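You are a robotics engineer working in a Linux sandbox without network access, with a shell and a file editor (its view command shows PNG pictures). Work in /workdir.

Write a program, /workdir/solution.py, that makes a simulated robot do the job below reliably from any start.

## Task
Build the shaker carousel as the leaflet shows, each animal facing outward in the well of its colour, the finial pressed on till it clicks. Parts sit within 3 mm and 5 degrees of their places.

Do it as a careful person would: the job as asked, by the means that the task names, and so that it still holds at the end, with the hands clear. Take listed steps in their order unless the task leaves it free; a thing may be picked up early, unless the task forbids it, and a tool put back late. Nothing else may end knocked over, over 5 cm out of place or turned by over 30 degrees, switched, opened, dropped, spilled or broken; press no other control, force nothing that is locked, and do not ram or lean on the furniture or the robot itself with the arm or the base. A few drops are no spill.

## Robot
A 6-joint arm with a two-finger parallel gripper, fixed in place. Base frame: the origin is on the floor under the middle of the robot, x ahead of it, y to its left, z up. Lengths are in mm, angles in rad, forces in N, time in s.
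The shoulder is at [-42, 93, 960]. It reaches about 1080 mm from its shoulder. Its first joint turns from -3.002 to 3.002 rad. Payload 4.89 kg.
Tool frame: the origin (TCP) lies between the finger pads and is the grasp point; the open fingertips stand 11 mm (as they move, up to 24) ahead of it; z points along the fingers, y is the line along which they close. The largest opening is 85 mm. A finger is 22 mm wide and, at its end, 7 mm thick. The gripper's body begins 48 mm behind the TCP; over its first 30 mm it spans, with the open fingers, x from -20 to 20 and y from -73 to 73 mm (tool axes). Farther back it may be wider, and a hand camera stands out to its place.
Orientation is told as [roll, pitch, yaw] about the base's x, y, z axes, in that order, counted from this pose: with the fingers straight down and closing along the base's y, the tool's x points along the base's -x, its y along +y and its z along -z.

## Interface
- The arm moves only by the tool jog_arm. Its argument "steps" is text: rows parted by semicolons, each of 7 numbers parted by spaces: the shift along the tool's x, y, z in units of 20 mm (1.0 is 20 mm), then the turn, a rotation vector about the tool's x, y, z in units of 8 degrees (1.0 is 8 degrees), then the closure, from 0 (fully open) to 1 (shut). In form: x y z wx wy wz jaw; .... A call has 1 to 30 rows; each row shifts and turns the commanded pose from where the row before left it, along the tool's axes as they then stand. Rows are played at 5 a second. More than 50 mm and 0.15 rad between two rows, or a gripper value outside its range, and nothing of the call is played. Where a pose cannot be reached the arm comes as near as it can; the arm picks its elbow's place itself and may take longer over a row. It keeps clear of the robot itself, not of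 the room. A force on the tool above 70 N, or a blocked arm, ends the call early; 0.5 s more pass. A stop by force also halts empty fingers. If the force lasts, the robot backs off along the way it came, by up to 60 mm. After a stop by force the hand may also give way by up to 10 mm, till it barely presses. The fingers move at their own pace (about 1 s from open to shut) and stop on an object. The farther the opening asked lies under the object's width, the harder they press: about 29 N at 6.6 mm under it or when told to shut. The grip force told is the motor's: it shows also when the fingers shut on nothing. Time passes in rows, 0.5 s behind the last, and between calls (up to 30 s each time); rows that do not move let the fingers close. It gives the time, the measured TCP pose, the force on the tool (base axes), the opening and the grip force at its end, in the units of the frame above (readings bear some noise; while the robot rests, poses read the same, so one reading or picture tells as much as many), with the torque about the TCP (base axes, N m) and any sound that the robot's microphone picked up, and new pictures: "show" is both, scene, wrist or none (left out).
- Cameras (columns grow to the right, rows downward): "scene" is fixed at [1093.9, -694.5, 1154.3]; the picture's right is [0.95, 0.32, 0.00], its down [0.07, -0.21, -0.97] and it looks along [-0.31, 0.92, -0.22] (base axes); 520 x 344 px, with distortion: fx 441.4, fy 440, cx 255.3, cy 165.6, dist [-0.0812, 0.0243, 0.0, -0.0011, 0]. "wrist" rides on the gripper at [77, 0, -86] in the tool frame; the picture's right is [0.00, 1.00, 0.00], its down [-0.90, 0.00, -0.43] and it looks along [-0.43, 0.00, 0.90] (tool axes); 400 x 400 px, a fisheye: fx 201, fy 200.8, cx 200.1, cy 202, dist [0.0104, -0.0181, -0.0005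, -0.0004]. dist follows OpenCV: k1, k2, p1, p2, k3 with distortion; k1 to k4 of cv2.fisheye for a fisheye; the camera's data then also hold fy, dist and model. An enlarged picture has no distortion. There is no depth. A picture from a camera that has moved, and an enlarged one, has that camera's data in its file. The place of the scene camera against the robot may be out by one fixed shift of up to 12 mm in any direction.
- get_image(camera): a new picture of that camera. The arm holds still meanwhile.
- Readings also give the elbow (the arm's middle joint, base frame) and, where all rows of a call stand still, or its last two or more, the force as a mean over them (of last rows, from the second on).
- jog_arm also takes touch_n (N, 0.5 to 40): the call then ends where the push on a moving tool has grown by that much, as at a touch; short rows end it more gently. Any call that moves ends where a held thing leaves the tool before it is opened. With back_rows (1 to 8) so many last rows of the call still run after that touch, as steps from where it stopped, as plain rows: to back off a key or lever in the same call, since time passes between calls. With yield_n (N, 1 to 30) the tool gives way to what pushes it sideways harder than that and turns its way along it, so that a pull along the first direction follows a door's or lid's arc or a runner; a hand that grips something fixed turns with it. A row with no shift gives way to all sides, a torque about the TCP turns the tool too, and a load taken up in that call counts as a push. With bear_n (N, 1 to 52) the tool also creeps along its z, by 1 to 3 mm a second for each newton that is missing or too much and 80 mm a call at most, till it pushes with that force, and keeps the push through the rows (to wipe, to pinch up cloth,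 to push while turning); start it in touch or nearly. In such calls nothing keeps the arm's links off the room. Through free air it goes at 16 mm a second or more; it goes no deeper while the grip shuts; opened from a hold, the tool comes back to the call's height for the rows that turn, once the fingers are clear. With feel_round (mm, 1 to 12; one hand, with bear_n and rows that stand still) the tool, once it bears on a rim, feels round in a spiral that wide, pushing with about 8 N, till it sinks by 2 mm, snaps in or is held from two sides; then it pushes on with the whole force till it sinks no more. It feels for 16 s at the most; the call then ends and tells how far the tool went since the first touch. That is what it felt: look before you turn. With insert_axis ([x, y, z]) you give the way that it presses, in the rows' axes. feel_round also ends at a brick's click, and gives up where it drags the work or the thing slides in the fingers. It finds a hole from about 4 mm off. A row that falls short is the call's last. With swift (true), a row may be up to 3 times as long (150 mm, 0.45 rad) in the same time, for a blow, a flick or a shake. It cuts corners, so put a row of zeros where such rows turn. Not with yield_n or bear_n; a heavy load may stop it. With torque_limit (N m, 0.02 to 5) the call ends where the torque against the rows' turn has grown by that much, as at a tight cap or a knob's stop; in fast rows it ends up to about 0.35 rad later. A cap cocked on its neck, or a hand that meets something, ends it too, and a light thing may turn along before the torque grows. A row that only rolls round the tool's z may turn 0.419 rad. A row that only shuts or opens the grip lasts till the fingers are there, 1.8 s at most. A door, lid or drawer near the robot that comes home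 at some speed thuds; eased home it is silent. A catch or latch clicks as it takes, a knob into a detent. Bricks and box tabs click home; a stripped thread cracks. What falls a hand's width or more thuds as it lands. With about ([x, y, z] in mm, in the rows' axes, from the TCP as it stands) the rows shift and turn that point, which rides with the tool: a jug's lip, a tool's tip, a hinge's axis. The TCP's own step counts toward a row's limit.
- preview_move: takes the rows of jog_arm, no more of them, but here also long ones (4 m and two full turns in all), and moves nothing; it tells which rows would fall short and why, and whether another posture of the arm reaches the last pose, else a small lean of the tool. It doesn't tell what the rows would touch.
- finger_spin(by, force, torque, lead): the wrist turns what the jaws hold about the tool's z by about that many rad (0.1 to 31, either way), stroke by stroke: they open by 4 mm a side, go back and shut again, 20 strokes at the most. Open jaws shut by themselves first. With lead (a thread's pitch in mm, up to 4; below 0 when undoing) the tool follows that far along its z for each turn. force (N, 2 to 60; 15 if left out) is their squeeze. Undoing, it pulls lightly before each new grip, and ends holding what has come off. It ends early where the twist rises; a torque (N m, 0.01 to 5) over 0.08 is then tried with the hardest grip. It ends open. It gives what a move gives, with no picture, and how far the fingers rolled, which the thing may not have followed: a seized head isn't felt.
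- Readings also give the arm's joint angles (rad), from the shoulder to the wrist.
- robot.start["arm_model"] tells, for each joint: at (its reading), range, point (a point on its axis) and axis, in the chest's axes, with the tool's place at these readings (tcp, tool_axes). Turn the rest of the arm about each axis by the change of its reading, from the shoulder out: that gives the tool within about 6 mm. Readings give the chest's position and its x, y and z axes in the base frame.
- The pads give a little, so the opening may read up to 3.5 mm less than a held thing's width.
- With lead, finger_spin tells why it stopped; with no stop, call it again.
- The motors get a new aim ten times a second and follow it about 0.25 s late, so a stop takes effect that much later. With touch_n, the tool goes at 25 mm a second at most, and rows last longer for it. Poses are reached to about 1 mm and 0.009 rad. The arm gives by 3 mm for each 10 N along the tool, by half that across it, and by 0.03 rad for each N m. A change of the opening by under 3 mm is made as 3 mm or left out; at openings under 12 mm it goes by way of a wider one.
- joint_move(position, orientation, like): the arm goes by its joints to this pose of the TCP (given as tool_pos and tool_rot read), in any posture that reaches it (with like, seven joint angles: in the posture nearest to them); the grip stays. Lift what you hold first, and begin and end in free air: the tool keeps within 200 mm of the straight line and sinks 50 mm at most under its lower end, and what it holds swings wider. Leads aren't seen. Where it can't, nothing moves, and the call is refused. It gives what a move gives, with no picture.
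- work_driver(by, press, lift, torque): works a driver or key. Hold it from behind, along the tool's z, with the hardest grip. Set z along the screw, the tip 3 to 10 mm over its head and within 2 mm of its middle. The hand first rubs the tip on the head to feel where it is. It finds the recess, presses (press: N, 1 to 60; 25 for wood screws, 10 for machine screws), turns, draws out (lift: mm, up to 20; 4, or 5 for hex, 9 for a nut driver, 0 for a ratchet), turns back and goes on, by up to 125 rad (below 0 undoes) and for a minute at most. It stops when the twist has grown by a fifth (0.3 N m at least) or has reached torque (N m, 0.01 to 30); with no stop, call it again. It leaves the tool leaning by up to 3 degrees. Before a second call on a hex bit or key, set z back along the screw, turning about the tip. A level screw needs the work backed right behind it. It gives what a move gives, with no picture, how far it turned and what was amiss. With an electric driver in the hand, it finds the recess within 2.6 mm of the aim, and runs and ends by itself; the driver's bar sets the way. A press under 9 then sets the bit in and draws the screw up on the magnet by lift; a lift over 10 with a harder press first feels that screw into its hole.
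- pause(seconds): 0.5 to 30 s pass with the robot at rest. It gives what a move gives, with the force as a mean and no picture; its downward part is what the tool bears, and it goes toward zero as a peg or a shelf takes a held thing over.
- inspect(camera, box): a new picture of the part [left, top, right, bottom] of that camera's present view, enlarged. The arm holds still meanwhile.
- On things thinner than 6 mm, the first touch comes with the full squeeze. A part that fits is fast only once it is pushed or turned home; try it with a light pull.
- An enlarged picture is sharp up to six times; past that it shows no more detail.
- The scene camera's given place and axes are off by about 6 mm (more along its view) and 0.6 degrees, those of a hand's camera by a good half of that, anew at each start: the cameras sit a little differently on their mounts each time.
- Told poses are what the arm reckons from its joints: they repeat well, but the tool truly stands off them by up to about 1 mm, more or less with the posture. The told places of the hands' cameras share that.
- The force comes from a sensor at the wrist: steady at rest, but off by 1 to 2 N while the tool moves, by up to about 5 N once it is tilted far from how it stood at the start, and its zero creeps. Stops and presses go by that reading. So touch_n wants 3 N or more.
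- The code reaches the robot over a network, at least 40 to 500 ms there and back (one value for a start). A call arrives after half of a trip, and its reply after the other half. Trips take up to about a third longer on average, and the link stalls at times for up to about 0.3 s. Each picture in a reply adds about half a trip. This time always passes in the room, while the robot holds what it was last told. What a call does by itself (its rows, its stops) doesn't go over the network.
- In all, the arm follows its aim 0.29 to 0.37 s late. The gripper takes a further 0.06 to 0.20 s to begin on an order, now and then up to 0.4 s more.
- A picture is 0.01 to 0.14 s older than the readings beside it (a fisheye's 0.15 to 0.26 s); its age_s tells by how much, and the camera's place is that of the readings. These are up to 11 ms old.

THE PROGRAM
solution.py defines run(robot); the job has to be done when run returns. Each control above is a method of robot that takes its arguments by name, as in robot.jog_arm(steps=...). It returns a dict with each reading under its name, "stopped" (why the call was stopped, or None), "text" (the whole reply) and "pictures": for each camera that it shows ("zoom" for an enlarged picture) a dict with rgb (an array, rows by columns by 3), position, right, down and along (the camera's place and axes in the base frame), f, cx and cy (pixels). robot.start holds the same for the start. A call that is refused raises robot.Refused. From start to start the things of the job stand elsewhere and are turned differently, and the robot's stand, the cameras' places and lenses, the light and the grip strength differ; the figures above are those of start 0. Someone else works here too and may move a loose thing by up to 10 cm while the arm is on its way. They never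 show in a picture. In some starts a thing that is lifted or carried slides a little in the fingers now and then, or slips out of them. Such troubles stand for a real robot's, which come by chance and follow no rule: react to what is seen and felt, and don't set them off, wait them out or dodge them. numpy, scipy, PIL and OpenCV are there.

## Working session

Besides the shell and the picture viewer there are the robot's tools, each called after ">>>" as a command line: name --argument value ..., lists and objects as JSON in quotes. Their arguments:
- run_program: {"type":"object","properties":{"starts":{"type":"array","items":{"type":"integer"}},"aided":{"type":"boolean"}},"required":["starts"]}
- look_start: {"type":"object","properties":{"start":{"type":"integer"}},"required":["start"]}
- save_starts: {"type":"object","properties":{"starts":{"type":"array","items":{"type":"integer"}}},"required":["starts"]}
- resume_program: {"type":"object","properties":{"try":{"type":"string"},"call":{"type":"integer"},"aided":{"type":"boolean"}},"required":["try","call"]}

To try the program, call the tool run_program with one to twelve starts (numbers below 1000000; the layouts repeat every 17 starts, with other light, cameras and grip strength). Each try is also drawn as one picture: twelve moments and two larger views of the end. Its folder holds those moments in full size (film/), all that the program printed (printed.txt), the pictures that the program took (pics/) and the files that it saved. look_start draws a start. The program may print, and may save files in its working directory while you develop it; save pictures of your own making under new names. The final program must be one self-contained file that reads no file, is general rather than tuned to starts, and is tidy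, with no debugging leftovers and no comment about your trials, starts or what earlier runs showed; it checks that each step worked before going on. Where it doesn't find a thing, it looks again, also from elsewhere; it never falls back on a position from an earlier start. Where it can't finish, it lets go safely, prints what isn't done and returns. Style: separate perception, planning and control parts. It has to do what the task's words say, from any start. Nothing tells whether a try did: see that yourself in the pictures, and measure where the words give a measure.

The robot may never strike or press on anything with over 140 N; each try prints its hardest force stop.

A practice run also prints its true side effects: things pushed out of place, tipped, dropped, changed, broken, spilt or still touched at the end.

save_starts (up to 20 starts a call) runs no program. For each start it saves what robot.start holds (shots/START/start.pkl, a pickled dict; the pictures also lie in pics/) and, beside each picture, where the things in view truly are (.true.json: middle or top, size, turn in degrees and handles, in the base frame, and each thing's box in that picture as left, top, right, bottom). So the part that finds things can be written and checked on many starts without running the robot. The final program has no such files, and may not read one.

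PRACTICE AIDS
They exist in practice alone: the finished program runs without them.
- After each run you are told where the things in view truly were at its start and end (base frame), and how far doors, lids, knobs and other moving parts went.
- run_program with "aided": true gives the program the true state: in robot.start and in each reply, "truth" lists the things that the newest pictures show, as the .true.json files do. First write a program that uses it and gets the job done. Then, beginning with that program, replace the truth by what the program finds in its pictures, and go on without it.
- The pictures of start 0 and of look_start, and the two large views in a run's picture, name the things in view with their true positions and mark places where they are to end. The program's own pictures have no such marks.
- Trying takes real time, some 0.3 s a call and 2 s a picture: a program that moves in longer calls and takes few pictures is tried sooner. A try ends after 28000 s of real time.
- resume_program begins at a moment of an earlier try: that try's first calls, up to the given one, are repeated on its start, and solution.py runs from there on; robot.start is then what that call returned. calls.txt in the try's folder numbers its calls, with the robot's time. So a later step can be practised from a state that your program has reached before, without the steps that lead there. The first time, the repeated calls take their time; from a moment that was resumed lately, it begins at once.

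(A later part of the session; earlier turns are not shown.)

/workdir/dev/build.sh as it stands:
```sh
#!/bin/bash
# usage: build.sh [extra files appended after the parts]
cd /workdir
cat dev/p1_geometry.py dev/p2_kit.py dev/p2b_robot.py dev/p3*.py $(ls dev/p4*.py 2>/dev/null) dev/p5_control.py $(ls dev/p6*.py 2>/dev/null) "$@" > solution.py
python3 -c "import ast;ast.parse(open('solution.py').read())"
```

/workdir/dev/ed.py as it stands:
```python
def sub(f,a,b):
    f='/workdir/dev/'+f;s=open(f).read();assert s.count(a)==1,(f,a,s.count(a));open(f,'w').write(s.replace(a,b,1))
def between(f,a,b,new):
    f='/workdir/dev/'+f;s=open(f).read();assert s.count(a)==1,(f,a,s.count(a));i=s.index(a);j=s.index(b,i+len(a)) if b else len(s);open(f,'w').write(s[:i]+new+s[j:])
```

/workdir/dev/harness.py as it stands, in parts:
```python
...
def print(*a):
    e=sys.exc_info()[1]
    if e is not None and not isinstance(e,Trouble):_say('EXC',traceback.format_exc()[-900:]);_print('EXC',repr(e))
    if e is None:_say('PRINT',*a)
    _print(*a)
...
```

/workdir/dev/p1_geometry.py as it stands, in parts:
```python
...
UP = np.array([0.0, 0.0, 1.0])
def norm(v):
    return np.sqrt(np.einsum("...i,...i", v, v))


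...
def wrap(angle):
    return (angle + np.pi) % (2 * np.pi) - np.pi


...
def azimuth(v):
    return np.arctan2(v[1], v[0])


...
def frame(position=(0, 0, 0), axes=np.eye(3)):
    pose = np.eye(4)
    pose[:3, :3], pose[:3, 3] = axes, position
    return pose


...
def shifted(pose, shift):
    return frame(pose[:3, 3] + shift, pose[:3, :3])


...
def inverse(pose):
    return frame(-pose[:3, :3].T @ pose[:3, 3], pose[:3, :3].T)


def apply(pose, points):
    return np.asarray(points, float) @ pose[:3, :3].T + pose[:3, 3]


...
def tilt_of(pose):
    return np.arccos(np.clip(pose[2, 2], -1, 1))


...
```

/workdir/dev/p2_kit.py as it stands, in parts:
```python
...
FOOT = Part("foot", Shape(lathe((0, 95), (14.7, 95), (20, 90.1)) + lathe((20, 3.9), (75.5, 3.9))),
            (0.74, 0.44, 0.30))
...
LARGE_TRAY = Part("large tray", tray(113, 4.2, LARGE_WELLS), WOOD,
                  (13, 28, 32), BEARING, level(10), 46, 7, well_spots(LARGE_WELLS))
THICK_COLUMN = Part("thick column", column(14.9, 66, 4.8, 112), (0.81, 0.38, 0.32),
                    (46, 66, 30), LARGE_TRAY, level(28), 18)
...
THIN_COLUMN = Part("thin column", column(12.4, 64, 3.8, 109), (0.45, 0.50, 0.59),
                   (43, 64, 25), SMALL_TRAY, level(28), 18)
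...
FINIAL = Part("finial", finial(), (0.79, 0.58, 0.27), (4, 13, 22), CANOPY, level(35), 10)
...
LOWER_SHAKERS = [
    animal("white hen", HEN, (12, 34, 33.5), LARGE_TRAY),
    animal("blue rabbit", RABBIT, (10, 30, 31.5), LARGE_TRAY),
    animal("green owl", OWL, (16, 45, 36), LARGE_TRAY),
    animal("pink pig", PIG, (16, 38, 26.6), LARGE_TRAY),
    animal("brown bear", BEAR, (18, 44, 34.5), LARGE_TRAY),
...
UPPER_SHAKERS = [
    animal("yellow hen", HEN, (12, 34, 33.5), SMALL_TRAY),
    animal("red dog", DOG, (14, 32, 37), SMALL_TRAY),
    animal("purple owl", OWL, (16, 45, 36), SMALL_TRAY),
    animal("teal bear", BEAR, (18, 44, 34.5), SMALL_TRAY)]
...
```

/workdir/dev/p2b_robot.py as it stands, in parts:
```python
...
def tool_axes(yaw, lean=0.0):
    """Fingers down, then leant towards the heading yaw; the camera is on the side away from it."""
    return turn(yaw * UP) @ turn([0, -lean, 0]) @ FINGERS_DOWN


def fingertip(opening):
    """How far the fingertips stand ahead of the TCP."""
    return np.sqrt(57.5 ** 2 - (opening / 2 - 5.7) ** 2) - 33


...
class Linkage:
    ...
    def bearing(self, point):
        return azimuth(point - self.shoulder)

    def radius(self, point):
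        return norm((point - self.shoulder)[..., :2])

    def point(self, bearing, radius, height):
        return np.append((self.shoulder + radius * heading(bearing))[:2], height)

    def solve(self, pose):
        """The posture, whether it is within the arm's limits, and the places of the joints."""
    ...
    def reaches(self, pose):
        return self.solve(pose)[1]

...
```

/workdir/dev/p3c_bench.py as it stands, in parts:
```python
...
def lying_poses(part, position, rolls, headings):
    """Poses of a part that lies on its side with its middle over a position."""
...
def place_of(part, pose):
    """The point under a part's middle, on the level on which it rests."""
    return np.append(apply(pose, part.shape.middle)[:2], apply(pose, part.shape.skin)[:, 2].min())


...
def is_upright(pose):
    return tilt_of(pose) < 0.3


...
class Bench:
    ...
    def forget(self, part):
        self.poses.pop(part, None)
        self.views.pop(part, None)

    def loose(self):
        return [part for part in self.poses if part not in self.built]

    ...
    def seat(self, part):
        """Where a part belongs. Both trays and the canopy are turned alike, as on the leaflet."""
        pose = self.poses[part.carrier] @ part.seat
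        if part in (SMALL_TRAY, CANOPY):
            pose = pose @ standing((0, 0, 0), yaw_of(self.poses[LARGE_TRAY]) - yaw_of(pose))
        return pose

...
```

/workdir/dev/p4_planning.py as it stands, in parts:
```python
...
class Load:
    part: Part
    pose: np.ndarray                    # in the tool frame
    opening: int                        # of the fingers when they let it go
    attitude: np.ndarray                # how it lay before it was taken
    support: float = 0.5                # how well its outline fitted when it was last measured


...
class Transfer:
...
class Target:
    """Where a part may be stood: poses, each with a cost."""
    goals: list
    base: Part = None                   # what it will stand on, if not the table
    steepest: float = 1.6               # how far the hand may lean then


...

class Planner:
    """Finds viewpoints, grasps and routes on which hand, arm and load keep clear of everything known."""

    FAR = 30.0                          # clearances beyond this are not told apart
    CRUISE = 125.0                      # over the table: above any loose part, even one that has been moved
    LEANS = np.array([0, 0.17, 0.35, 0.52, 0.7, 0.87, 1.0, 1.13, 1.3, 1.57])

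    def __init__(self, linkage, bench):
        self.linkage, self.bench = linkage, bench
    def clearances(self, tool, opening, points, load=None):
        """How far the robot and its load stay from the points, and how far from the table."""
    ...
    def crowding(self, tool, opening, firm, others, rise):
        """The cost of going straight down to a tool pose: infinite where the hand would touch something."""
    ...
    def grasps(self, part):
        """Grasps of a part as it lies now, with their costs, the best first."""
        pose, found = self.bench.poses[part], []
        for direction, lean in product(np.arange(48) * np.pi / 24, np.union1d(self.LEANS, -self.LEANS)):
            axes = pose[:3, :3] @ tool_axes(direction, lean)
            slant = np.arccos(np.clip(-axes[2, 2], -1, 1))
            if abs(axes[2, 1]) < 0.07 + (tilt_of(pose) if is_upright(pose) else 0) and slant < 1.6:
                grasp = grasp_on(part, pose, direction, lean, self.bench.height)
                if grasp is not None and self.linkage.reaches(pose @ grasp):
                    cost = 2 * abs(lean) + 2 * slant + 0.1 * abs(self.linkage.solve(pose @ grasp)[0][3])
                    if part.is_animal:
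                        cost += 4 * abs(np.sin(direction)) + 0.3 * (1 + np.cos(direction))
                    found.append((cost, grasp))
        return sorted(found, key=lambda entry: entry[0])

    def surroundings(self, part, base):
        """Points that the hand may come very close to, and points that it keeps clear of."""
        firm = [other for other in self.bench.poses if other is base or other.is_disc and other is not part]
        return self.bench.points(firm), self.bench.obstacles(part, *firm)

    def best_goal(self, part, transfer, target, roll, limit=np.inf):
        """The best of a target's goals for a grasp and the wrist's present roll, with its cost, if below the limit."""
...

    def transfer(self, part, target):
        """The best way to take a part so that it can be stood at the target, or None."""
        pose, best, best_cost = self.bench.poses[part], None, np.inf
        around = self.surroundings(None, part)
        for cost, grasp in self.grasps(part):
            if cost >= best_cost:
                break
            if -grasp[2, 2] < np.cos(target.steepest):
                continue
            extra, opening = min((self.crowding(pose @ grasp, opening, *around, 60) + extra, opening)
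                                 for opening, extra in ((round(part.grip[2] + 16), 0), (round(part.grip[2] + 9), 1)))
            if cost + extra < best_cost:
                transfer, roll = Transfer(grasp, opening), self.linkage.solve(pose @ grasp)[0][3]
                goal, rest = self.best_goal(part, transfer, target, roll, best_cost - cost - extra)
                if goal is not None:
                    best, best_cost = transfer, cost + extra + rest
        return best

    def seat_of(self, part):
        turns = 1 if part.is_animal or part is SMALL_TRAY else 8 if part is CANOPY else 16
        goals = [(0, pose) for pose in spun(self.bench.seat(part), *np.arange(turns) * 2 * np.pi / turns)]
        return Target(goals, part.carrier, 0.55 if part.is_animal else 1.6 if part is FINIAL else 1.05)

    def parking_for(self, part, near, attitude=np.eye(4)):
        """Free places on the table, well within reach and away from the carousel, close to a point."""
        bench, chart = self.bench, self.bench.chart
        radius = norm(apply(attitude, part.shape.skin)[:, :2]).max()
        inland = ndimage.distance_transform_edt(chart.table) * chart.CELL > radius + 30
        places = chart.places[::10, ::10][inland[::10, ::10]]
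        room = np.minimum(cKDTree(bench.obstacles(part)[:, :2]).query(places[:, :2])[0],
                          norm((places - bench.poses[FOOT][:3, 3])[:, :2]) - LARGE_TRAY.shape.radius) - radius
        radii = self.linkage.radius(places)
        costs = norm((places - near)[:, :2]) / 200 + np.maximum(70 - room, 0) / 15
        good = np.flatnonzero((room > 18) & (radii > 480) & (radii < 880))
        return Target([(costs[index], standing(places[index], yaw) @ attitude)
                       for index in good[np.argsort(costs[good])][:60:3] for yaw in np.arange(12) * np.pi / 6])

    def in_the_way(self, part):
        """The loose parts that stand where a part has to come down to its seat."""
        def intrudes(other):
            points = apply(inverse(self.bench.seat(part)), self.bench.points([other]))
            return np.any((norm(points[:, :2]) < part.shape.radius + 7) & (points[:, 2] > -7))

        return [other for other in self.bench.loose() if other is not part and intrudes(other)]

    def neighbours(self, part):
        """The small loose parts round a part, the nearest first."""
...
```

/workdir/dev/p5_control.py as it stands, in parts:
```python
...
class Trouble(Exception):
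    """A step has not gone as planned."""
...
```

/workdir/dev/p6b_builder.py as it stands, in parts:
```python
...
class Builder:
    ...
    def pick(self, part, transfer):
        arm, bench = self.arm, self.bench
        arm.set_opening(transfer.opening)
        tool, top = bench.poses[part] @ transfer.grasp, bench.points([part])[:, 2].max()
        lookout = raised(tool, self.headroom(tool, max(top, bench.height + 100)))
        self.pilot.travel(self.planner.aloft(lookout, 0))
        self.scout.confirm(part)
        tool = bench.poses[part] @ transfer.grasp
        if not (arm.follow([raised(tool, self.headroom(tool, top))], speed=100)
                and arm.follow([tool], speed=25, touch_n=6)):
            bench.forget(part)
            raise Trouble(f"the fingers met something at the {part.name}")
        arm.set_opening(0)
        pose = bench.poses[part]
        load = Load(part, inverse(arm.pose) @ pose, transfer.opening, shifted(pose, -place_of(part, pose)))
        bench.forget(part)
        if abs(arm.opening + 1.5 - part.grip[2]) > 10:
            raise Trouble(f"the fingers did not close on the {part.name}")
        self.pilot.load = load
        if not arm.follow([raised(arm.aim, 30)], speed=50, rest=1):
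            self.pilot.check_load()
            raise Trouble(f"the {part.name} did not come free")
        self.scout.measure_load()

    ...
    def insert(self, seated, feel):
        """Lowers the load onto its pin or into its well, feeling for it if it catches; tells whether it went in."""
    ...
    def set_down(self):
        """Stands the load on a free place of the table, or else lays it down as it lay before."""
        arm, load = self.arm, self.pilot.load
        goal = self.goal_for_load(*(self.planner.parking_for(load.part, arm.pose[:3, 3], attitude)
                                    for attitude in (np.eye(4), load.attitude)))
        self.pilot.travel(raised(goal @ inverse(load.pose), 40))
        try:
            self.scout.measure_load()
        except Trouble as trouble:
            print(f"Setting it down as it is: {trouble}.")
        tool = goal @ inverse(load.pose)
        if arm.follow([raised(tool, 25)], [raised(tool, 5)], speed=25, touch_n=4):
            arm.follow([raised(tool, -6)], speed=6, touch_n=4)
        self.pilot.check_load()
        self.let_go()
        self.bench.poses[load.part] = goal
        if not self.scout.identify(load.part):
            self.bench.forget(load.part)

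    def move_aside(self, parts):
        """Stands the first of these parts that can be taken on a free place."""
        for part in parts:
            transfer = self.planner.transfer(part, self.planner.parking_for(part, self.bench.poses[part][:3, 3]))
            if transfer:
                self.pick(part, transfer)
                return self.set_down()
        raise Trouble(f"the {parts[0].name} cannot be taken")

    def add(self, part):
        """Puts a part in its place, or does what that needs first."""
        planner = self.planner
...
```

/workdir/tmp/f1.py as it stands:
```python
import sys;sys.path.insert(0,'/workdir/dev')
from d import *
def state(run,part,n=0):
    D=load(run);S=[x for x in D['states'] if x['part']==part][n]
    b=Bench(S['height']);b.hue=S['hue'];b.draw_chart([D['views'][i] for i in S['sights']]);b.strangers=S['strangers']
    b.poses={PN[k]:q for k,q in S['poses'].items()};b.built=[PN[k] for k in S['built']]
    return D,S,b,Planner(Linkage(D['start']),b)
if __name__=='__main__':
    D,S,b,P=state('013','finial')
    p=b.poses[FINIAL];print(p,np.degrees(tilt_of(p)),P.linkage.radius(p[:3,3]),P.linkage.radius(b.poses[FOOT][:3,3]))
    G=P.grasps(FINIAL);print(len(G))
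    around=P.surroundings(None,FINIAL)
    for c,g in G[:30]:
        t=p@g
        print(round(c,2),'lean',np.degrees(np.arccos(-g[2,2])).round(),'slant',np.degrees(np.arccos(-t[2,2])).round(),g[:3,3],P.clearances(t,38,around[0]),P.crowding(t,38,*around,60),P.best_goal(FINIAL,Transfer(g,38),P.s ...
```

```bash
cd /workdir; sed -n 14,44p runs/018_start3/log.txt | grep -v "] picture" | cut -c1-170; grep "CHECK\|measure_built" runs/018_start3/log.txt | cut -c1-130
```

```text
[368 p108    3s] jog_arm 30  [348.4, 605.1, 1096.3] F [-2.2, -1.3, 3.7] w 21.5 
[369 p108    3s] jog_arm 4  [349.3, 605.0, 1065.4] F [-2.0, -1.8, 3.9] w 21.5 
[370 p109    4s]    track holds_as_before  sup 0.55 at [ 362.9  618.7 1052.6] d [0.1 0.2 0.2] rot [-0.5  0.1 -0. ]
[370 p109    4s]    track measure_built canopy sup 0.51 at [362.2 619.4 955. ] d [ 0.6  0.6 -0.5] rot [-0.1  0.1 -2.1]
[371 p109    4s] jog_arm 12 touch_n=5 [348.2, 607.1, 1016.7] F [-2.2, -1.3, 4.9] w 21.5 
[372 p109    4s] jog_arm 9 touch_n=3.5 [348.2, 606.9, 1009.2] F [-2.0, -1.3, 4.6] w 21.5 
[373 p109    4s] jog_arm 2 touch_n=3.5 [348.3, 607.0, 1006.6] F [-2.0, -1.5, 5.8] w 21.5 
[374 p109    4s] jog_arm 6 touch_n=3.5 [348.3, 607.5, 1006.6] F [-2.6, -1.5, 5.5] w 21.5 stopped in row 4: TOUCH (line)
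[375 p109    4s] jog_arm 2  [348.3, 607.5, 1006.6] F [-2.5, -1.4, 5.2] w 21.5 
[376 p109    4s] jog_arm 2  [348.3, 607.5, 1006.6] F [-2.6, -1.2, 4.3] w 37.7 
[377 p109    4s] jog_arm 8  [348.4, 607.1, 1086.7] F [-2.6, -1.6, 4.1] w 37.7 
[378 p109    4s] jog_arm 16  [345.5, 577.9, 1124.4] F [-0.4, 0.6, 1.8] w 37.7 
[379 p110    4s]    track sits_right finial sup 0.55 at [362.3 620.8 990.2] d [0.1 1.3 0.2] rot [-0.   0.  -0.2]
[379 p110    4s]   CHECK finial True [1.2 0.5 0.2] [  0.  -22.6]
[380 p110    4s] jog_arm 2  [345.5, 578.0, 1124.4] F [-0.3, 0.8, 1.4] w 0.0 
[381 p110    4s] jog_arm 17  [362.8, 620.8, 1065.4] F [0.2, 0.9, 1.1] w 0.0 
[382 p110    4s] jog_arm 24 touch_n=40 [363.2, 621.8, 1045.7] F [0.2, -0.4, 37.7] w 0.0 heard: snap
[383 p110    4s] jog_arm 3  [361.6, 620.0, 1057.2] F [1.3, 0.3, 0.7] w 0.0 
[384 p110    4s] jog_arm 2  [361.7, 620.1, 1057.4] F [1.3, 0.1, 0.4] w 59.9 
[385 p110    6s] jog_arm 17  [269.8, 545.6, 920.7] F [-0.7, 0.0, 2.5] w 59.9 
[386 p111    6s]    track measure_built large tray sup 0.61 at [362.6 618.9 769.4] d [ 0.4 -0.6 -0.1] rot [0.  0.1 0.1]
[387 p111    8s] jog_arm 11  [263.0, 595.8, 1000.2] F [-0.1, -0.5, 2.2] w 59.9 
[388 p112    9s]    track measure_built small tray sup 0.54 at [361.9 619.2 863.3] d [-0.7  0.3 -0.2] rot [-0.  -0.  -0.2]
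[389 p112    9s] jog_arm 8  [234.0, 567.5, 935.1] F [0.2, 0.4, 2.0] w 59.9 
[390 p113    9s]    track measure_built large tray sup 0.55 at [362.3 618.8 770.3] d [ 0.3 -0.4  0.8] rot [-0.  -0.  -0.1]
[390 p113   10s]    track sits_right white hen sup 0.45 at [285.  585.7 776.8] d [1.  0.1 0. ] rot [0.  0.  0.2]
[370 p109    4s]    track measure_built canopy sup 0.51 at [362.2 619.4 955. ] d [ 0.6  0.6 -0.5] rot [-0.1  0.1 -2.1]
[379 p110    4s]   CHECK finial True [1.2 0.5 0.2] [  0.  -22.6]
[386 p111    6s]    track measure_built large tray sup 0.61 at [362.6 618.9 769.4] d [ 0.4 -0.6 -0.1] rot [0.  0.1 0.1]
[388 p112    9s]    track measure_built small tray sup 0.54 at [361.9 619.2 863.3] d [-0.7  0.3 -0.2] rot [-0.  -0.  -0.2]
[390 p113    9s]    track measure_built large tray sup 0.55 at [362.3 618.8 770.3] d [ 0.3 -0.4  0.8] rot [-0.  -0.  -0.1]
[390 p113   10s]   CHECK white hen True [-1.   0.3  0. ] [0.  0.5]
[392 p114   11s]    track measure_built large tray sup 0.52 at [362.8 618.8 769.6] d [ 0.5 -0.1  0.1] rot [-0.1 -0.   0. ]
[392 p114   11s]   CHECK blue rabbit True [ 1.3 -0.4  0.2] [0.  1.2]
[395 p115   13s]    track measure_built large tray sup 0.53 at [362.9 618.9 769.9] d [0.1 0.1 0.4] rot [ 0. -0. -0.]
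[395 p115   13s]   CHECK green owl True [ 0.2 -1.1 -0.2] [ 0.  -0.2]
[397 p116   14s]    track measure_built large tray sup 0.52 at [362.6 618.9 769.3] d [-0.3  0.  -0.2] rot [-0.  0.  0.]
[397 p116   14s]   CHECK pink pig True [-0.   0.9  0.1] [ 0.  -2.1]
[400 p117   15s]    track measure_built large tray sup 0.53 at [362.8 618.8 769.7] d [ 0.2 -0.1  0.2] rot [-0.1 -0.1 -0. ]
[400 p117   15s]   CHECK brown bear True [ 0.8 -1.1 -0. ] [0.  0.9]
[403 p118   16s]    track measure_built large tray sup 0.51 at [363.  619.  769.3] d [ 0.2  0.3 -0.2] rot [0.  0.1 0.1]
[403 p118   17s]   CHECK black cat True [-0.8 -0.2  0. ] [0.  0.5]
[405 p119   18s]    track measure_built large tray sup 0.53 at [362.7 618.7 769.9] d [-0.3 -0.3  0.5] rot [-0.1  0.  -0.1]
[405 p119   18s]   CHECK orange fox True [1.7 0.5 0.2] [ 0.  -0.8]
[407 p120   20s]    track measure_built small tray sup 0.47 at [362.1 618.8 863.3] d [-0.6  0.1 -0.2] rot [ 0. -0.  0.]
[407 p120   20s]   CHECK yellow hen True [ 0.2 -0.4  0.2] [0.  0.6]
[409 p121   21s]    track measure_built small tray sup 0.48 at [361.8 618.6 863.4] d [-0.4 -0.2 -0.1] rot [ 0.  -0.   0.1]
[409 p121   22s]   CHECK red dog True [-0.5 -0.6 -0. ] [0.  3.3]
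[411 p122   23s]    track measure_built small tray sup 0.46 at [361.2 619.  863.3] d [-0.6  0.3 -0.2] rot [-0.  -0.1  0.1]
[411 p122   23s]   CHECK purple owl True [ 0.3  0.3 -0.1] [ 0.  -1.1]
[414 p123   25s]    track measure_built small tray sup 0.43 at [362.  618.7 863. ] d [ 0.8 -0.2 -0.5] rot [ 0.1 -0.  -0.4]
[414 p123   25s]   CHECK teal bear True [0.8 0.6 0.2] [0.  0.6]
```

```bash
cd /workdir; ls runs/018_start3 runs/018_start3/film | head -30; dev/build.sh dev/harness.py
```

```text
runs/018_start3:
calls.txt
film
film.png
log.pkl
log.txt
pics
printed.txt
solution.py

runs/018_start3/film:
00_838s.png
01_838s.png
02_885s.png
03_885s.png
04_885s.png
05_935s.png
06_935s.png
07_985s.png
08_985s.png
09_985s.png
10_1007s.png
11_1007s.png
```

>>> run_program --starts '[17,27,36,39]' --aided true

```text
start 17: the program ran to its end; ended at 966 s after 421 calls; force stops 0; side effects: none; picture: runs/019_start17/film.png
truly, at the start (base frame, mm): carousel foot middle [564.0, 636.0, 778.0], turned 134.0 degrees; brass bearing middle [353.0, 660.0, 745.0], turned -72.0 degrees; large tray middle [435.0, 831.0, 754.0], turned -45.0 degrees; hen shaker middle [651.0, 393.0, 771.0], turned -58.0 degrees; pig shaker middle [783.0, 450.0, 761.0], turned 55.0 degrees; fox shaker middle [769.0, 320.0, 778.0], turned 100.0 degrees; rabbit shaker middle [835.0, 206.0, 776.0], turned -57.0 degrees; bear shaker middle [650.0, 300.0, 775.0], turned 111.0 degrees; owl shaker middle [821.0, 366.0, 774.0], turned 113.0 degrees; cat shaker middle [485.0, 450.0, 778.0], turned -21.0 degrees; thick column middle [161.0, 805.0, 796.0], turned -113.0 degrees; small tray middle [842.0, 612.0, 754.0], turned -40.0 degrees; hen shaker middle [878.0, 411.0,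 771.0], turned 88.0 degrees; owl shaker middle [746.0, 185.0, 774.0], turned 101.0 degrees; dog shaker middle [718.0, 280.0, 778.0], turned -52.0 degrees; bear shaker middle [823.0, 117.0, 775.0], turned 165.0 degrees
truly, at the end (base frame, mm): carousel foot middle [563.0, 636.0, 778.0], turned 134.0 degrees; large tray middle [563.0, 636.0, 784.0], turned -68.0 degrees; hen shaker middle [485.0, 605.0, 807.0], turned -68.0 degrees; pig shaker middle [539.0, 554.0, 797.0], turned -17.0 degrees; fox shaker middle [613.0, 567.0, 814.0], turned 36.0 degrees; rabbit shaker middle [648.0, 631.0, 812.0], turned 90.0 degrees; bear shaker middle [619.0, 699.0, 811.0], turned 138.0 degrees; owl shaker middle [550.0, 719.0, 810.0], turned -171.0 degrees; cat shaker middle [490.0, 678.0, 814.0], turned -120.0 degrees; thick column middle [564.0, 636.0, 854.0], turned -130.0 degrees; small tray middle [563.0, 636.0, 878.0], turned -63.0 degrees; hen shaker middle [518.0, 612.0, 901.0], turned -62.0 degrees; owl shaker middle [586.0, 590.0, 904.0], turned 27.0 degrees; dog shaker middle [609.0, 661.0, 908.0], turned 118.0 degrees; bear shaker middle [540.0, 685.0, 905.0], turned -153.0 degrees; thin column middle [564.0, 636.0, 946.0], turned -65.0 degrees
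The carousel is built and the finial has clicked.

start 27: the program ran to its end; ended at 1200 s after 595 calls; force stops 0; side effects: none; picture: runs/019_start27/film.png
truly, at the start (base frame, mm): carousel foot middle [551.0, 538.0, 778.0], turned 138.0 degrees; brass bearing middle [198.0, 857.0, 745.0], turned 85.0 degrees; large tray middle [461.0, 782.0, 754.0], turned -42.0 degrees; hen shaker middle [847.0, 193.0, 771.0], turned 135.0 degrees; pig shaker middle [828.0, 270.0, 761.0], turned -47.0 degrees; fox shaker middle [796.0, 162.0, 778.0], turned 136.0 degrees; rabbit shaker middle [825.0, 378.0, 776.0], turned 165.0 degrees; bear shaker middle [759.0, 258.0, 775.0], turned 135.0 degrees; owl shaker middle [640.0, 307.0, 774.0], turned -133.0 degrees; cat shaker middle [806.0, 657.0, 778.0], turned -5.0 degrees; thick column middle [250.0, 770.0, 796.0], turned 91.0 degrees; small tray middle [883.0, 532.0, 754.0], turned -37.0 degrees; hen shaker middle [694.0, 386.0, 771.0], turned -63.0 degrees; owl shaker middle [735.0, 709.0, 774.0], turned -47.0 degrees; dog shaker middle [727.0, 191.0, 778.0], turned 135.0 degrees; bear shaker middle [723.0, 597.0, 775.0], turned 146.0 degrees
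truly, at the end (base frame, mm): carousel foot middle [551.0, 538.0, 778.0], turned 138.0 degrees; large tray middle [550.0, 538.0, 784.0], turned -69.0 degrees; hen shaker middle [472.0, 507.0, 807.0], turned -69.0 degrees; pig shaker middle [526.0, 457.0, 797.0], turned -17.0 degrees; fox shaker middle [598.0, 468.0, 814.0], turned 35.0 degrees; rabbit shaker middle [635.0, 532.0, 812.0], turned 85.0 degrees; bear shaker middle [608.0, 600.0, 811.0], turned 137.0 degrees; owl shaker middle [537.0, 623.0, 810.0], turned -171.0 degrees; cat shaker middle [476.0, 581.0, 814.0], turned -120.0 degrees; thick column middle [551.0, 538.0, 854.0], turned 67.0 degrees; small tray middle [551.0, 539.0, 878.0], turned -69.0 degrees; hen shaker middle [502.0, 519.0, 901.0], turned -68.0 degrees; owl shaker middle [571.0, 489.0, 904.0], turned 21.0 degrees; dog shaker middle [599.0, 557.0, 908.0], turned 111.0 degrees; thin column middle [550.0, 538.0, 946.0], turned -56.0 degrees; striped roof middle [550.0, 538.0, 973.0], turned 156.0 degrees
Setback: the finial cannot be taken.
Setback: the finial cannot be taken.
Setback: the finial cannot be taken.
Setback: the finial cannot be taken.
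Setback: the finial cannot be taken.
Setback: the finial cannot be taken.
Setback: the finial cannot be taken.
Setback: the finial cannot be taken.
Setback: the finial cannot be taken.
Setback: the finial cannot be taken.
Not done: the finial.

start 36: the program ran to its end; ended at 925 s after 446 calls; force stops 0; side effects: none; picture: runs/019_start36/film.png
truly, at the start (base frame, mm): carousel foot middle [505.0, 554.0, 778.0], turned -51.0 degrees; brass bearing middle [303.0, 664.0, 745.0], turned 160.0 degrees; large tray middle [394.0, 806.0, 754.0], turned -46.0 degrees; hen shaker middle [542.0, 272.0, 771.0], turned -128.0 degrees; pig shaker middle [636.0, 273.0, 761.0], turned -9.0 degrees; fox shaker middle [750.0, 374.0, 778.0], turned 51.0 degrees; rabbit shaker middle [611.0, 353.0, 776.0], turned 132.0 degrees; bear shaker middle [648.0, 467.0, 775.0], turned 68.0 degrees; owl shaker middle [421.0, 431.0, 774.0], turned -158.0 degrees; cat shaker middle [764.0, 159.0, 778.0], turned -134.0 degrees; thick column middle [278.0, 578.0, 796.0], turned -89.0 degrees; small tray middle [781.0, 541.0, 754.0], turned -45.0 degrees; hen shaker middle [886.0, 163.0, 771.0], turned 94.0 degrees; owl shaker middle [712.0, 304.0, 774.0], turned 100.0 degrees; dog shaker middle [821.0, 267.0, 778.0], turned -37.0 degrees; bear shaker middle [721.0, 430.0, 775.0], turned 54.0 degrees
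truly, at the end (base frame, mm): carousel foot middle [505.0, 554.0, 778.0], turned -51.0 degrees; large tray middle [505.0, 554.0, 784.0], turned -66.0 degrees; hen shaker middle [428.0, 519.0, 807.0], turned -66.0 degrees; pig shaker middle [483.0, 471.0, 797.0], turned -14.0 degrees; fox shaker middle [555.0, 486.0, 814.0], turned 37.0 degrees; rabbit shaker middle [588.0, 552.0, 812.0], turned 89.0 degrees; bear shaker middle [560.0, 618.0, 811.0], turned 139.0 degrees; owl shaker middle [489.0, 638.0, 810.0], turned -169.0 degrees; cat shaker middle [430.0, 593.0, 814.0], turned -118.0 degrees; thick column middle [505.0, 554.0, 854.0], turned -99.0 degrees; small tray middle [505.0, 554.0, 878.0], turned -66.0 degrees; hen shaker middle [456.0, 533.0, 901.0], turned -66.0 degrees; owl shaker middle [526.0, 506.0, 904.0], turned 24.0 degrees; dog shaker middle [552.0, 575.0, 908.0], turned 114.0 degrees; bear shaker middle [483.0, 603.0, 905.0], turned -156.0 degrees; thin column middle [505.0, 554.0, 946.0], turned -90.0 degrees
The carousel is built and the finial has clicked.

start 39: the program ran to its end; ended at 1192 s after 626 calls; force stops 0; side effects: none; picture: runs/019_start39/film.png
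truly, at the start (base frame, mm): carousel foot middle [456.0, 607.0, 778.0], turned -45.0 degrees; brass bearing middle [246.0, 590.0, 745.0], turned -91.0 degrees; large tray middle [363.0, 903.0, 754.0], turned -113.0 degrees; hen shaker middle [317.0, 513.0, 771.0], turned 84.0 degrees; pig shaker middle [765.0, 455.0, 761.0], turned 42.0 degrees; fox shaker middle [651.0, 343.0, 778.0], turned 8.0 degrees; rabbit shaker middle [865.0, 419.0, 776.0], turned -3.0 degrees; bear shaker middle [836.0, 257.0, 775.0], turned -90.0 degrees; owl shaker middle [714.0, 168.0, 774.0], turned -25.0 degrees; cat shaker middle [536.0, 384.0, 778.0], turned -64.0 degrees; thick column middle [329.0, 676.0, 796.0], turned 168.0 degrees; small tray middle [690.0, 636.0, 754.0], turned -44.0 degrees; hen shaker middle [639.0, 502.0, 771.0], turned 121.0 degrees; owl shaker middle [712.0, 415.0, 774.0], turned -150.0 degrees; dog shaker middle [687.0, 281.0, 778.0], turned -53.0 degrees; bear shaker middle [512.0, 465.0, 775.0], turned -71.0 degrees
truly, at the end (base frame, mm): carousel foot middle [456.0, 607.0, 778.0], turned -45.0 degrees; large tray middle [456.0, 607.0, 784.0], turned -136.0 degrees; hen shaker middle [397.0, 668.0, 807.0], turned -136.0 degrees; pig shaker middle [370.0, 599.0, 797.0], turned -83.0 degrees; fox shaker middle [409.0, 536.0, 814.0], turned -32.0 degrees; rabbit shaker middle [482.0, 526.0, 812.0], turned 17.0 degrees; owl shaker middle [529.0, 651.0, 810.0], turned 122.0 degrees; cat shaker middle [467.0, 691.0, 814.0], turned 172.0 degrees; thick column middle [456.0, 608.0, 854.0], turned 167.0 degrees; small tray middle [455.0, 607.0, 878.0], turned -136.0 degrees; hen shaker middle [419.0, 645.0, 901.0], turned -136.0 degrees; owl shaker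 middle [417.0, 570.0, 904.0], turned -46.0 degrees; dog shaker middle [492.0, 569.0, 908.0], turned 44.0 degrees; bear shaker middle [494.0, 645.0, 905.0], turned 134.0 degrees; thin column middle [455.0, 608.0, 946.0], turned -88.0 degrees; striped roof middle [455.0, 607.0, 973.0], turned 134.0 degrees
Setback: the fingers did not close on the large tray.
Setback: the finial cannot be taken.
Setback: the finial cannot be taken.
Setback: the finial cannot be taken.
Setback: the finial cannot be taken.
Setback: the finial cannot be taken.
Setback: the finial cannot be taken.
Setback: the finial cannot be taken.
Setback: the finial cannot be taken.
Setback: the finial cannot be taken.
Setback: the finial cannot be taken.
Not done: the finial.
```

```bash
cd /workdir; cat > tmp/f10.py <<'E'
import sys;sys.path.insert(0,'/workdir/tmp')
from f1 import *
for run in ('019_start27','019_start39','019_start17','019_start36'):
    D,S,b,P=state(run,'finial')
    p=b.poses[FINIAL];print(run,p[:3,3],np.degrees(tilt_of(p)),'axis rel',np.degrees(wrap(azimuth(p[:3,2])-P.linkage.bearing(p[:3,3]))),P.linkage.radius(p[:3,3]),P.linkage.radius(b.poses[FOOT][:3,3]),b.height,len(b.strangers))
    G=P.grasps(FINIAL)
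    around=P.surroundings(None,FINIAL)
    for c,g in G[:6]:
        t=p@g
        print('  ',round(c,2),'lean',np.degrees(np.arccos(-g[2,2])).round(),'slant',np.degrees(np.arccos(-t[2,2])).round(),g[:3,3],'camz',round(g[2,0]),'roll',P.linkage.solve(t)[0][3].round(2),P.crowding(t,38,*around,60),P.best_goal(FINIAL,Transfer(g,38),P.seat_of(FINIAL),0)[1])
E
python3 tmp/f10.py; grep -h "finial" runs/019_start{27,39}/log.txt | grep "search" | cut -c1-150; dev/lg 019_start39 "add large tray" 14
```

```text
019_start27 [399.6  587.47 753.37] 102.40926597738977 axis rel -22.669878663448507 678.4393416010506 728.0841244351074 740.3776831572692 15893
   3.59 lean 90.0 slant 12.0 [-18.52   0.03  14.08] camz -1 roll 0.17 inf 0.054400711162304834
   3.87 lean 90.0 slant 12.0 [-18.52   0.03  14.08] camz 1 roll -2.97 inf inf
019_start39 [ 95.48 865.67 753.79] 102.590205375369 axis rel -9.724088661927588 866.2980312883185 723.7146835936509 740.7583135717842 31968
019_start17 [231.24 777.29 753.71] 102.7263699951513 axis rel -25.750487433847525 795.909238984107 809.849932356155 740.6641710322989 17189
   3.61 lean 90.0 slant 13.0 [-18.59  -0.03  14.04] camz -1 roll 0.25 0.0 0.024379850353882185
   3.87 lean 90.0 slant 13.0 [-18.59  -0.03  14.04] camz 1 roll -2.89 0.0 inf
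019_start36 [125.76 725.88 753.73] 100.93839294099575 axis rel -98.25669162675582 728.8511059203834 710.1305732416291 740.9493361460814 33242
   3.56 lean 20.0 slant 81.0 [-9.63  0.06 29.17] camz 0 roll 0.35 inf 0.02534426896058592
   3.67 lean 90.0 slant 11.0 [-18.16   0.03  14.26] camz -1 roll 1.44 0.0 0.052873251001377596
   3.69 lean 90.0 slant 11.0 [-18.16   0.03  14.26] camz 1 roll -1.7 0.0 inf
   3.8 lean 20.0 slant 81.0 [-9.63  0.06 29.17] camz 0 roll -2.79 inf 0.01895281314991326
[ 64 p30   10s]    search identify finial sup 0.31 at [407.7 593.5 740.4] d [-1.9 -2.2  0. ] rot [-0. -0. -0.]
[ 64 p30   10s]    search identify finial sup 0.68 at [400.8 588.3 751.4] d [ 2.9  2.4 -2. ] rot [ 2.6 -0.5  1. ]
[ 72 p34   13s]    search identify finial sup 0.19 at [ 96.2 867.4 740.8] d [-1.8 -8.3 -0. ] rot [-0. -0.  0.]
[ 72 p34   14s]    search identify finial sup 0.64 at [ 96.3 867.2 751.5] d [ 0.9  6.5 -2.3] rot [ 2.  -0.3  1. ]
[91 p38] === add large tray
[91 p38] transfer large tray ('lean 10 dir -90 open 48', [0.0, 1.2, 38.1])
[94 p39] confirm large tray sup 0.62 at [363.8 902.2 740.7] d [ 0.2 -0. -0. ] rot [0. 0. 3.2]
[94 p39] confirm large tray sup 0.62 at [363.7 902.3 740.7] d [-0.1 0.1 0. ] rot [0. 0. 0.]
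[96 p39] jog_arm 6 touch_n=6 [363.4, 901.0, 779.2] F [0.3, -0.1, 1.2] w 48.5 
[97 p39] TROUBLE the fingers did not close on the large tray
[121 p50] find_disc large tray sup 0.54 at [376.1 835.9 740.7] d [-1.8 -0.5 -0. ] rot [-0. 0. -0.1]
[121 p50] find_disc large tray sup 0.12 at [691.3 956. 740.8] d [-14.5 1.5 -0. ] rot [-0. -0. -0.7]
[124 p51] identify large tray sup 0.49 at [376. 835.8 740.7] d [-0.1 -0.1 -0. ] rot [-0. 0. -0.5]
[124 p51] === add large tray
[124 p51] transfer large tray ('lean 0 dir -90 open 48', [0.0, 0.0, 36.6])
[127 p52] confirm large tray sup 0.49 at [376.5 836.3 740.7] d [ 0.5 0.5 -0. ] rot [0. 0. 0.]
[127 p52] confirm large tray sup 0.49 at [376.4 836.2 740.6] d [-0.1 -0.2 -0.1] rot [ 0. 0. -0.]
[129 p52] jog_arm 6 touch_n=6 [376.4, 836.2, 776.5] F [-0.1, -0.3, 0.7] w 48.1 
```

```bash
cd /workdir/dev; python3 - <<'E'
from ed import *
sub('p4_planning.py','''    attitude: np.ndarray                # how it lay before it was taken
''','''    taken_at: np.ndarray                # the tool's pose then, from the point of the table under the part
''')
sub('p4_planning.py','''    opening: int                        # of the fingers when they let it go
''','''    opening: int                        # of the fingers when they took it
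''')
sub('p4_planning.py','''    steepest: float = 1.6               # how far the hand may lean then
''','''    steepest: float = np.pi             # how far the hand may lean from the part's axis
''')
sub('p4_planning.py','"""Where a part may be stood: poses, each with a cost."""','"""Where a part may be put: poses, each with a cost."""')
sub('p4_planning.py','''class Planner:''','''def pinch_at(point, width, yaw, lean, table):
    """The tool's pose that takes a low point between the pads, or None where the table is in the way."""
    aside, axes = np.clip(15 * lean, -5, 5), tool_axes(yaw, lean)
    depth = (point[2] - table - 2 - (PAD_WIDTH / 2 - abs(aside)) * abs(np.sin(lean))) / np.cos(lean)
    return frame(point - axes @ [aside, 0, fingertip(width) - min(depth, 15)], axes) if depth > 3 else None


class Planner:''')
sub('p4_planning.py','''        """Grasps of a part as it lies now, with their costs, the best first."""''','''        """Grasps by which a part can be held upright: cost, tool pose in the part's frame, and width."""''')
sub('p4_planning.py','''                    found.append((cost, grasp))
        return sorted(found, key=lambda entry: entry[0])
''','''                    found.append((cost, grasp, part.grip[2]))
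        return found

    def pinches(self, part):
        """Grasps of a lying part, across it or from end to end, that only serve to lay it elsewhere."""
        pose, found = self.bench.poses[part], []
        for quarter, lean in product(range(4), np.union1d(self.LEANS[:-2], -self.LEANS[:-2])):
            height = part.shape.middle[2] if quarter % 2 else np.mean(part.grip[:2])
            width = part.shape.height if quarter % 2 else part.grip[2]
            tool = pinch_at(apply(pose, height * UP), width, azimuth(pose[:3, 2]) + quarter * np.pi / 2, lean,
                            self.bench.height)
            if tool is not None and width < 50 and self.linkage.reaches(tool):
                cost = 2 * abs(lean) + 3 * (quarter % 2) + 0.1 * abs(self.linkage.solve(tool)[0][3])
                found.append((cost, inverse(pose) @ tool, width))
        return found
''')
between('p4_planning.py','    def transfer(self','            if cost + extra < best_cost','''    def transfer(self, part, target):
        """The best way to take a part so that it can be put at the target, or None."""
        pose, best, best_cost = self.bench.poses[part], None, np.inf
        around = self.surroundings(None if is_upright(pose) else part, part)
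        grasps = self.grasps(part) if all(is_upright(goal) for _, goal in target.goals) else self.pinches(part)
        for cost, grasp, width in sorted(grasps, key=lambda entry: entry[0]):
            if cost >= best_cost:
                break
            if -grasp[2, 2] < np.cos(target.steepest):
                continue
            extra, opening = min((self.crowding(pose @ grasp, opening, *around, 60) + extra, opening)
                                 for opening, extra in ((round(width + 16), 0), (round(width + 9), 1)))
''')
sub('p4_planning.py','self.surroundings(None if is_upright(pose) else part, part)','self.surroundings(part, None if is_upright(pose) else part)')
sub('p4_planning.py','(radii > 480) & (radii < 880)','(radii > 520) & (radii < 790)')
between('p4_planning.py','    def in_the_way','        return [other for other in self.bench.loose() if other is not part and intrudes','''    def in_the_way(self, part):
        """The loose parts that stand where a part has to come down, or that lie where it would box them in."""
        def intrudes(other):
            points = apply(inverse(self.bench.seat(part)), self.bench.points([other]))
            if part is LARGE_TRAY and not is_upright(self.bench.poses[other]):
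                return norm(points[:, :2]).min() < part.shape.radius + 65
            return np.any((norm(points[:, :2]) < part.shape.radius + 7) & (points[:, 2] > -7))

''')
sub('p6b_builder.py','''        pose = bench.poses[part]
        load = Load(part, inverse(arm.pose) @ pose, transfer.opening, shifted(pose, -place_of(part, pose)))
''','''        pose = bench.poses[part]
        load = Load(part, inverse(arm.pose) @ pose, transfer.opening, shifted(arm.pose, -place_of(part, pose)))
''')
sub('p6b_builder.py','if abs(arm.opening + 1.5 - part.grip[2]) > 10:','if not arm.is_holding:')
sub('p6b_builder.py','(np.eye(4), load.attitude)','(np.eye(4), load.taken_at @ load.pose)')
between('p6b_builder.py','    def move_aside(','        raise Trouble(f"the {parts[0]','''    def move_aside(self, parts):
        """Takes the first of these parts that can be taken to a free place; upright if it can be."""
        for part in parts:
            pose = self.bench.poses[part]
            place = place_of(part, pose)
            for attitude in (np.eye(4), shifted(pose, -place)):
                transfer = self.planner.transfer(part, self.planner.parking_for(part, place, attitude))
                if transfer:
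                    self.pick(part, transfer)
                    return self.set_down()
''')
E
cd ..; cat > tmp/f11.py <<'E'
import sys;sys.path.insert(0,'/workdir/tmp')
from f1 import *
def desc(t,p):
    if not t:return None
    w=p@t.grasp;return f"lean {np.degrees(np.arccos(-t.grasp[2,2])):.0f} slant {np.degrees(np.arccos(-w[2,2])):.0f} y.axis {abs(t.grasp[2,1]):.1f} open {t.opening} {t.grasp[:3,3].round()}"
def plans(P,part):
    p=P.bench.poses[part];pl=place_of(part,p)
    t=P.transfer(part,P.seat_of(part))
    if t:return 'seat '+desc(t,p)
    t=P.transfer(part,P.parking_for(part,pl))
    if t:return 'stand '+desc(t,p)
    return 'lay '+str(desc(P.transfer(part,P.parking_for(part,pl,shifted(p,-pl))),p))
if __name__=='__main__':
    for run in ('019_start27','019_start39','019_start17','019_start36'):
        D,S,b,P=state(run,'finial');t=time.time();print(run,plans(P,FINIAL),round(time.time()-t,1))
    D,S,b,P=state('019_start36','white hen')
    place=b.poses[FINIAL][:3,3]*[1,1,0]+b.height*UP+[30,30,0];b.forget(FINIAL);print(P.linkage.radius(place))
    for part in [*LOWER_SHAKERS,UPPER_SHAKERS[1],THICK_COLUMN,THIN_COLUMN]:
        keep=b.poses[part]
        for p in lying_poses(part,place,3 if part.is_animal else 1,2 if part.is_animal else 4)[::1+part.is_animal]:
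            b.poses[part]=p;t=time.time()
            try:r=plans(P,part)
            except KeyError:
                pl=place_of(part,p);r='stand '+str(desc(P.transfer(part,P.parking_for(part,pl)),p))
            print(part.name,np.degrees(tilt_of(p)).round(),r,round(time.time()-t,1))
        b.poses[part]=keep
E
python3 tmp/f11.py
```

```text
019_start27 lay lean 102 slant 0 y.axis 0.0 open 38 [-15.   0.   5.] 0.4
019_start39 lay lean 103 slant 0 y.axis 0.0 open 38 [-15.   0.   5.] 0.2
019_start17 seat lean 90 slant 13 y.axis 0.0 open 38 [-19.  -0.  14.] 0.1
019_start36 seat lean 90 slant 11 y.axis 0.0 open 38 [-18.   0.  14.] 0.2
761.9200869479026
white hen 87.0 lay lean 87 slant 0 y.axis 0.0 open 50 [-8.  0. 23.] 2.1
white hen 100.0 lay lean 100 slant 0 y.axis 0.0 open 50 [ 4.  7. 22.] 0.7
white hen 100.0 lay lean 100 slant 0 y.axis 0.0 open 50 [ 4. -7. 22.] 0.9
blue rabbit 89.0 lay lean 89 slant nan y.axis 0.0 open 48 [-9.  0. 20.] 2.5
blue rabbit 103.0 lay lean 103 slant 0 y.axis 0.0 open 48 [ 4.  7. 18.] 0.9
blue rabbit 103.0 lay lean 103 slant 0 y.axis 0.0 open 48 [ 4. -7. 18.] 1.0
green owl 91.0 lay lean 91 slant 0 y.axis 0.0 open 52 [-8.  0. 30.] 2.2
green owl 91.0 lay lean 91 slant 0 y.axis 0.0 open 52 [ 4.  7. 30.] 2.3
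green owl 89.0 lay lean 89 slant nan y.axis 0.0 open 52 [ 4. -7. 31.] 2.2
pink pig 86.0 lay lean 86 slant 0 y.axis 0.0 open 43 [-9.  0. 28.] 1.8
pink pig 97.0 lay lean 97 slant nan y.axis 0.0 open 43 [ 5.  9. 26.] 0.6
pink pig 99.0 lay lean 99 slant 0 y.axis 0.0 open 43 [ 5. -9. 25.] 0.6
brown bear 90.0 stand lean 74 slant 16 y.axis 0.0 open 50 [-12.   0.  35.] 0.7
brown bear 96.0 lay lean 96 slant 0 y.axis 0.0 open 50 [ 5.  8. 30.] 0.8
brown bear 96.0 lay lean 96 slant 0 y.axis 0.0 open 50 [ 5. -8. 30.] 0.8
black cat 93.0 lay lean 93 slant 0 y.axis 0.0 open 53 [-8.  0. 23.] 1.7
black cat 99.0 lay lean 99 slant 0 y.axis 0.0 open 53 [ 4.  7. 22.] 0.7
black cat 100.0 lay lean 100 slant 0 y.axis 0.0 open 53 [ 4. -7. 22.] 0.8
orange fox 86.0 stand lean 65 slant 21 y.axis 0.0 open 53 [-11.   0.  34.] 1.0
orange fox 99.0 lay lean 99 slant 0 y.axis 0.0 open 53 [ 4.  7. 22.] 0.7
orange fox 90.0 lay lean 90 slant 0 y.axis 0.0 open 53 [ 4. -7. 23.] 1.7
red dog 86.0 stand lean 65 slant 21 y.axis 0.0 open 53 [-11.   0.  34.] 1.0
red dog 94.0 lay lean 94 slant 0 y.axis 0.0 open 53 [ 4.  7. 22.] 1.7
red dog 94.0 lay lean 94 slant 0 y.axis 0.0 open 53 [ 4. -7. 22.] 1.7
thick column 90.0 lay lean 90 slant 0 y.axis 0.0 open 46 [-11.   0.  56.] 1.3
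thick column 90.0 stand lean 65 slant 25 y.axis 0.0 open 46 [-13.   0.  66.] 0.3
thick column 90.0 seat lean 30 slant 60 y.axis 0.0 open 46 [-9.  0. 72.] 0.2
thick column 90.0 lay lean 110 slant 20 y.axis 0.0 open 46 [-13.   0.  56.] 1.0
thin column 90.0 seat lean 30 slant 60 y.axis 0.0 open 41 [-11.   0.  69.] 0.1
thin column 90.0 stand lean 65 slant 25 y.axis 0.0 open 41 [-16.   0.  63.] 0.2
thin column 90.0 seat lean 30 slant 60 y.axis 0.0 open 41 [-11.   0.  69.] 0.2
thin column 90.0 seat lean 40 slant 50 y.axis 0.0 open 41 [-14.   0.  69.] 0.2/workdir/tmp/f11.py:5: RuntimeWarning: invalid value encountered in arccos
  w=p@t.grasp;return f"lean {np.degrees(np.arccos(-t.grasp[2,2])):.0f} slant {np.degrees(np.arccos(-w[2,2])):.0f} y.axis {abs(t.grasp[2,1]):.1f} open {t.opening} {t.grasp[:3,3].round()}"
```

```bash
cd /workdir; cat > tmp/f12.py <<'E'
import sys;sys.path.insert(0,'/workdir/tmp')
from f11 import *
D,S,b,P=state('019_start36','white hen')
place=b.poses[FINIAL][:3,3]*[1,1,0]+b.height*UP+[30,30,0];b.forget(FINIAL)
part=PN['green owl']
for p in lying_poses(part,place,1,4)[::3]:
    b.poses[part]=p;print('heading',np.degrees(wrap(azimuth(p[:3,2])-P.linkage.bearing(place))))
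    around=P.surroundings(part,part);T=P.parking_for(part,place)
    for c,g,w in P.grasps(part):
        t=p@g;print('  lean',np.degrees(np.arccos(-g[2,2])).round(),'camz',round(g[2,0],1),g[:3,3].round(),np.round(P.clearances(t,52,around[0]),1),round(P.crowding(t,52,*around,60),1),round(P.best_goal(part,Transfer(g,52),T,0)[1],1))
E
python3 tmp/f12.py
```

```text
heading -82.7798640528204
  lean 20.0 camz -0.3 [-2.  0. 42.] [ 7.9 -7.6] inf 0.2
  lean 30.0 camz -0.5 [-5.  0. 42.] [7.9 3.1] inf 0.2
  lean 40.0 camz -0.6 [-7.  0. 41.] [7.9 3.5] inf 0.2
  lean 50.0 camz -0.8 [-9.  0. 39.] [7.9 3.8] inf 0.3
  lean 57.0 camz -0.8 [-10.   0.  38.] [7.9 4.3] inf inf
  lean 65.0 camz -0.9 [-11.   0.  36.] [7.9 5.2] inf inf
  lean 74.0 camz -1.0 [-12.   0.  33.] [7.9 6.7] 1.6 inf
  lean 90.0 camz -1.0 [-13.   0.  27.] [ 7.9 10.3] 0.0 inf
  lean 90.0 camz 1.0 [-13.   0.  27.] [ 7.9 10.3] 0.1 inf
  lean 74.0 camz 1.0 [-12.   0.  33.] [7.9 6.7] 0.5 inf
  lean 65.0 camz 0.9 [-11.   0.  36.] [7.9 5.2] inf 0.6
  lean 57.0 camz 0.8 [-10.   0.  38.] [7.9 4.3] inf 0.5
  lean 50.0 camz 0.8 [-9.  0. 39.] [7.9 3.8] inf 0.5
  lean 40.0 camz 0.6 [-7.  0. 41.] [ 7.9 -0.5] inf 0.4
  lean 30.0 camz 0.5 [-5.  0. 42.] [  7.9 -24.3] inf 0.2
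  lean 20.0 camz 0.3 [-2.  0. 42.] [  7.9 -45.8] inf 0.2
heading -172.77986405282041
  lean 20.0 camz -0.3 [-2.  0. 42.] [  7.9 -46.5] inf 0.2
  lean 30.0 camz -0.5 [-5.  0. 42.] [7.9 1.6] inf 0.2
  lean 40.0 camz -0.6 [-7.  0. 41.] [7.9 3.5] inf 0.2
  lean 50.0 camz -0.8 [-9.  0. 39.] [7.9 3.8] inf 0.3
  lean 57.0 camz -0.8 [-10.   0.  38.] [7.9 4.3] inf inf
  lean 65.0 camz -0.9 [-11.   0.  36.] [7.9 5.2] inf inf
  lean 74.0 camz -1.0 [-12.   0.  33.] [7.9 6.7] inf inf
  lean 90.0 camz -1.0 [-13.   0.  27.] [ 7.9 10.3] 1.2 inf
  lean 90.0 camz 1.0 [-13.   0.  27.] [ 7.9 10.3] 1.2 inf
  lean 74.0 camz 1.0 [-12.   0.  33.] [7.9 6.7] inf inf
  lean 65.0 camz 0.9 [-11.   0.  36.] [7.9 5.2] inf 0.6
  lean 57.0 camz 0.8 [-10.   0.  38.] [7.9 4.3] inf 0.5
  lean 50.0 camz 0.8 [-9.  0. 39.] [7.9 3.8] inf 0.5
  lean 40.0 camz 0.6 [-7.  0. 41.] [ 7.9 -0.5] inf 0.4
  lean 30.0 camz 0.5 [-5.  0. 42.] [  7.9 -24.3] inf 0.2
  lean 20.0 camz 0.3 [-2.  0. 42.] [  7.9 -46.5] inf 0.2
  lean 10.0 camz 0.2 [-1.  0. 41.] [  7.9 -94.7] inf 0.2
  lean 0.0 camz 0.0 [ 0.  0. 39.] [   7.9 -138.1] inf 0.2
```

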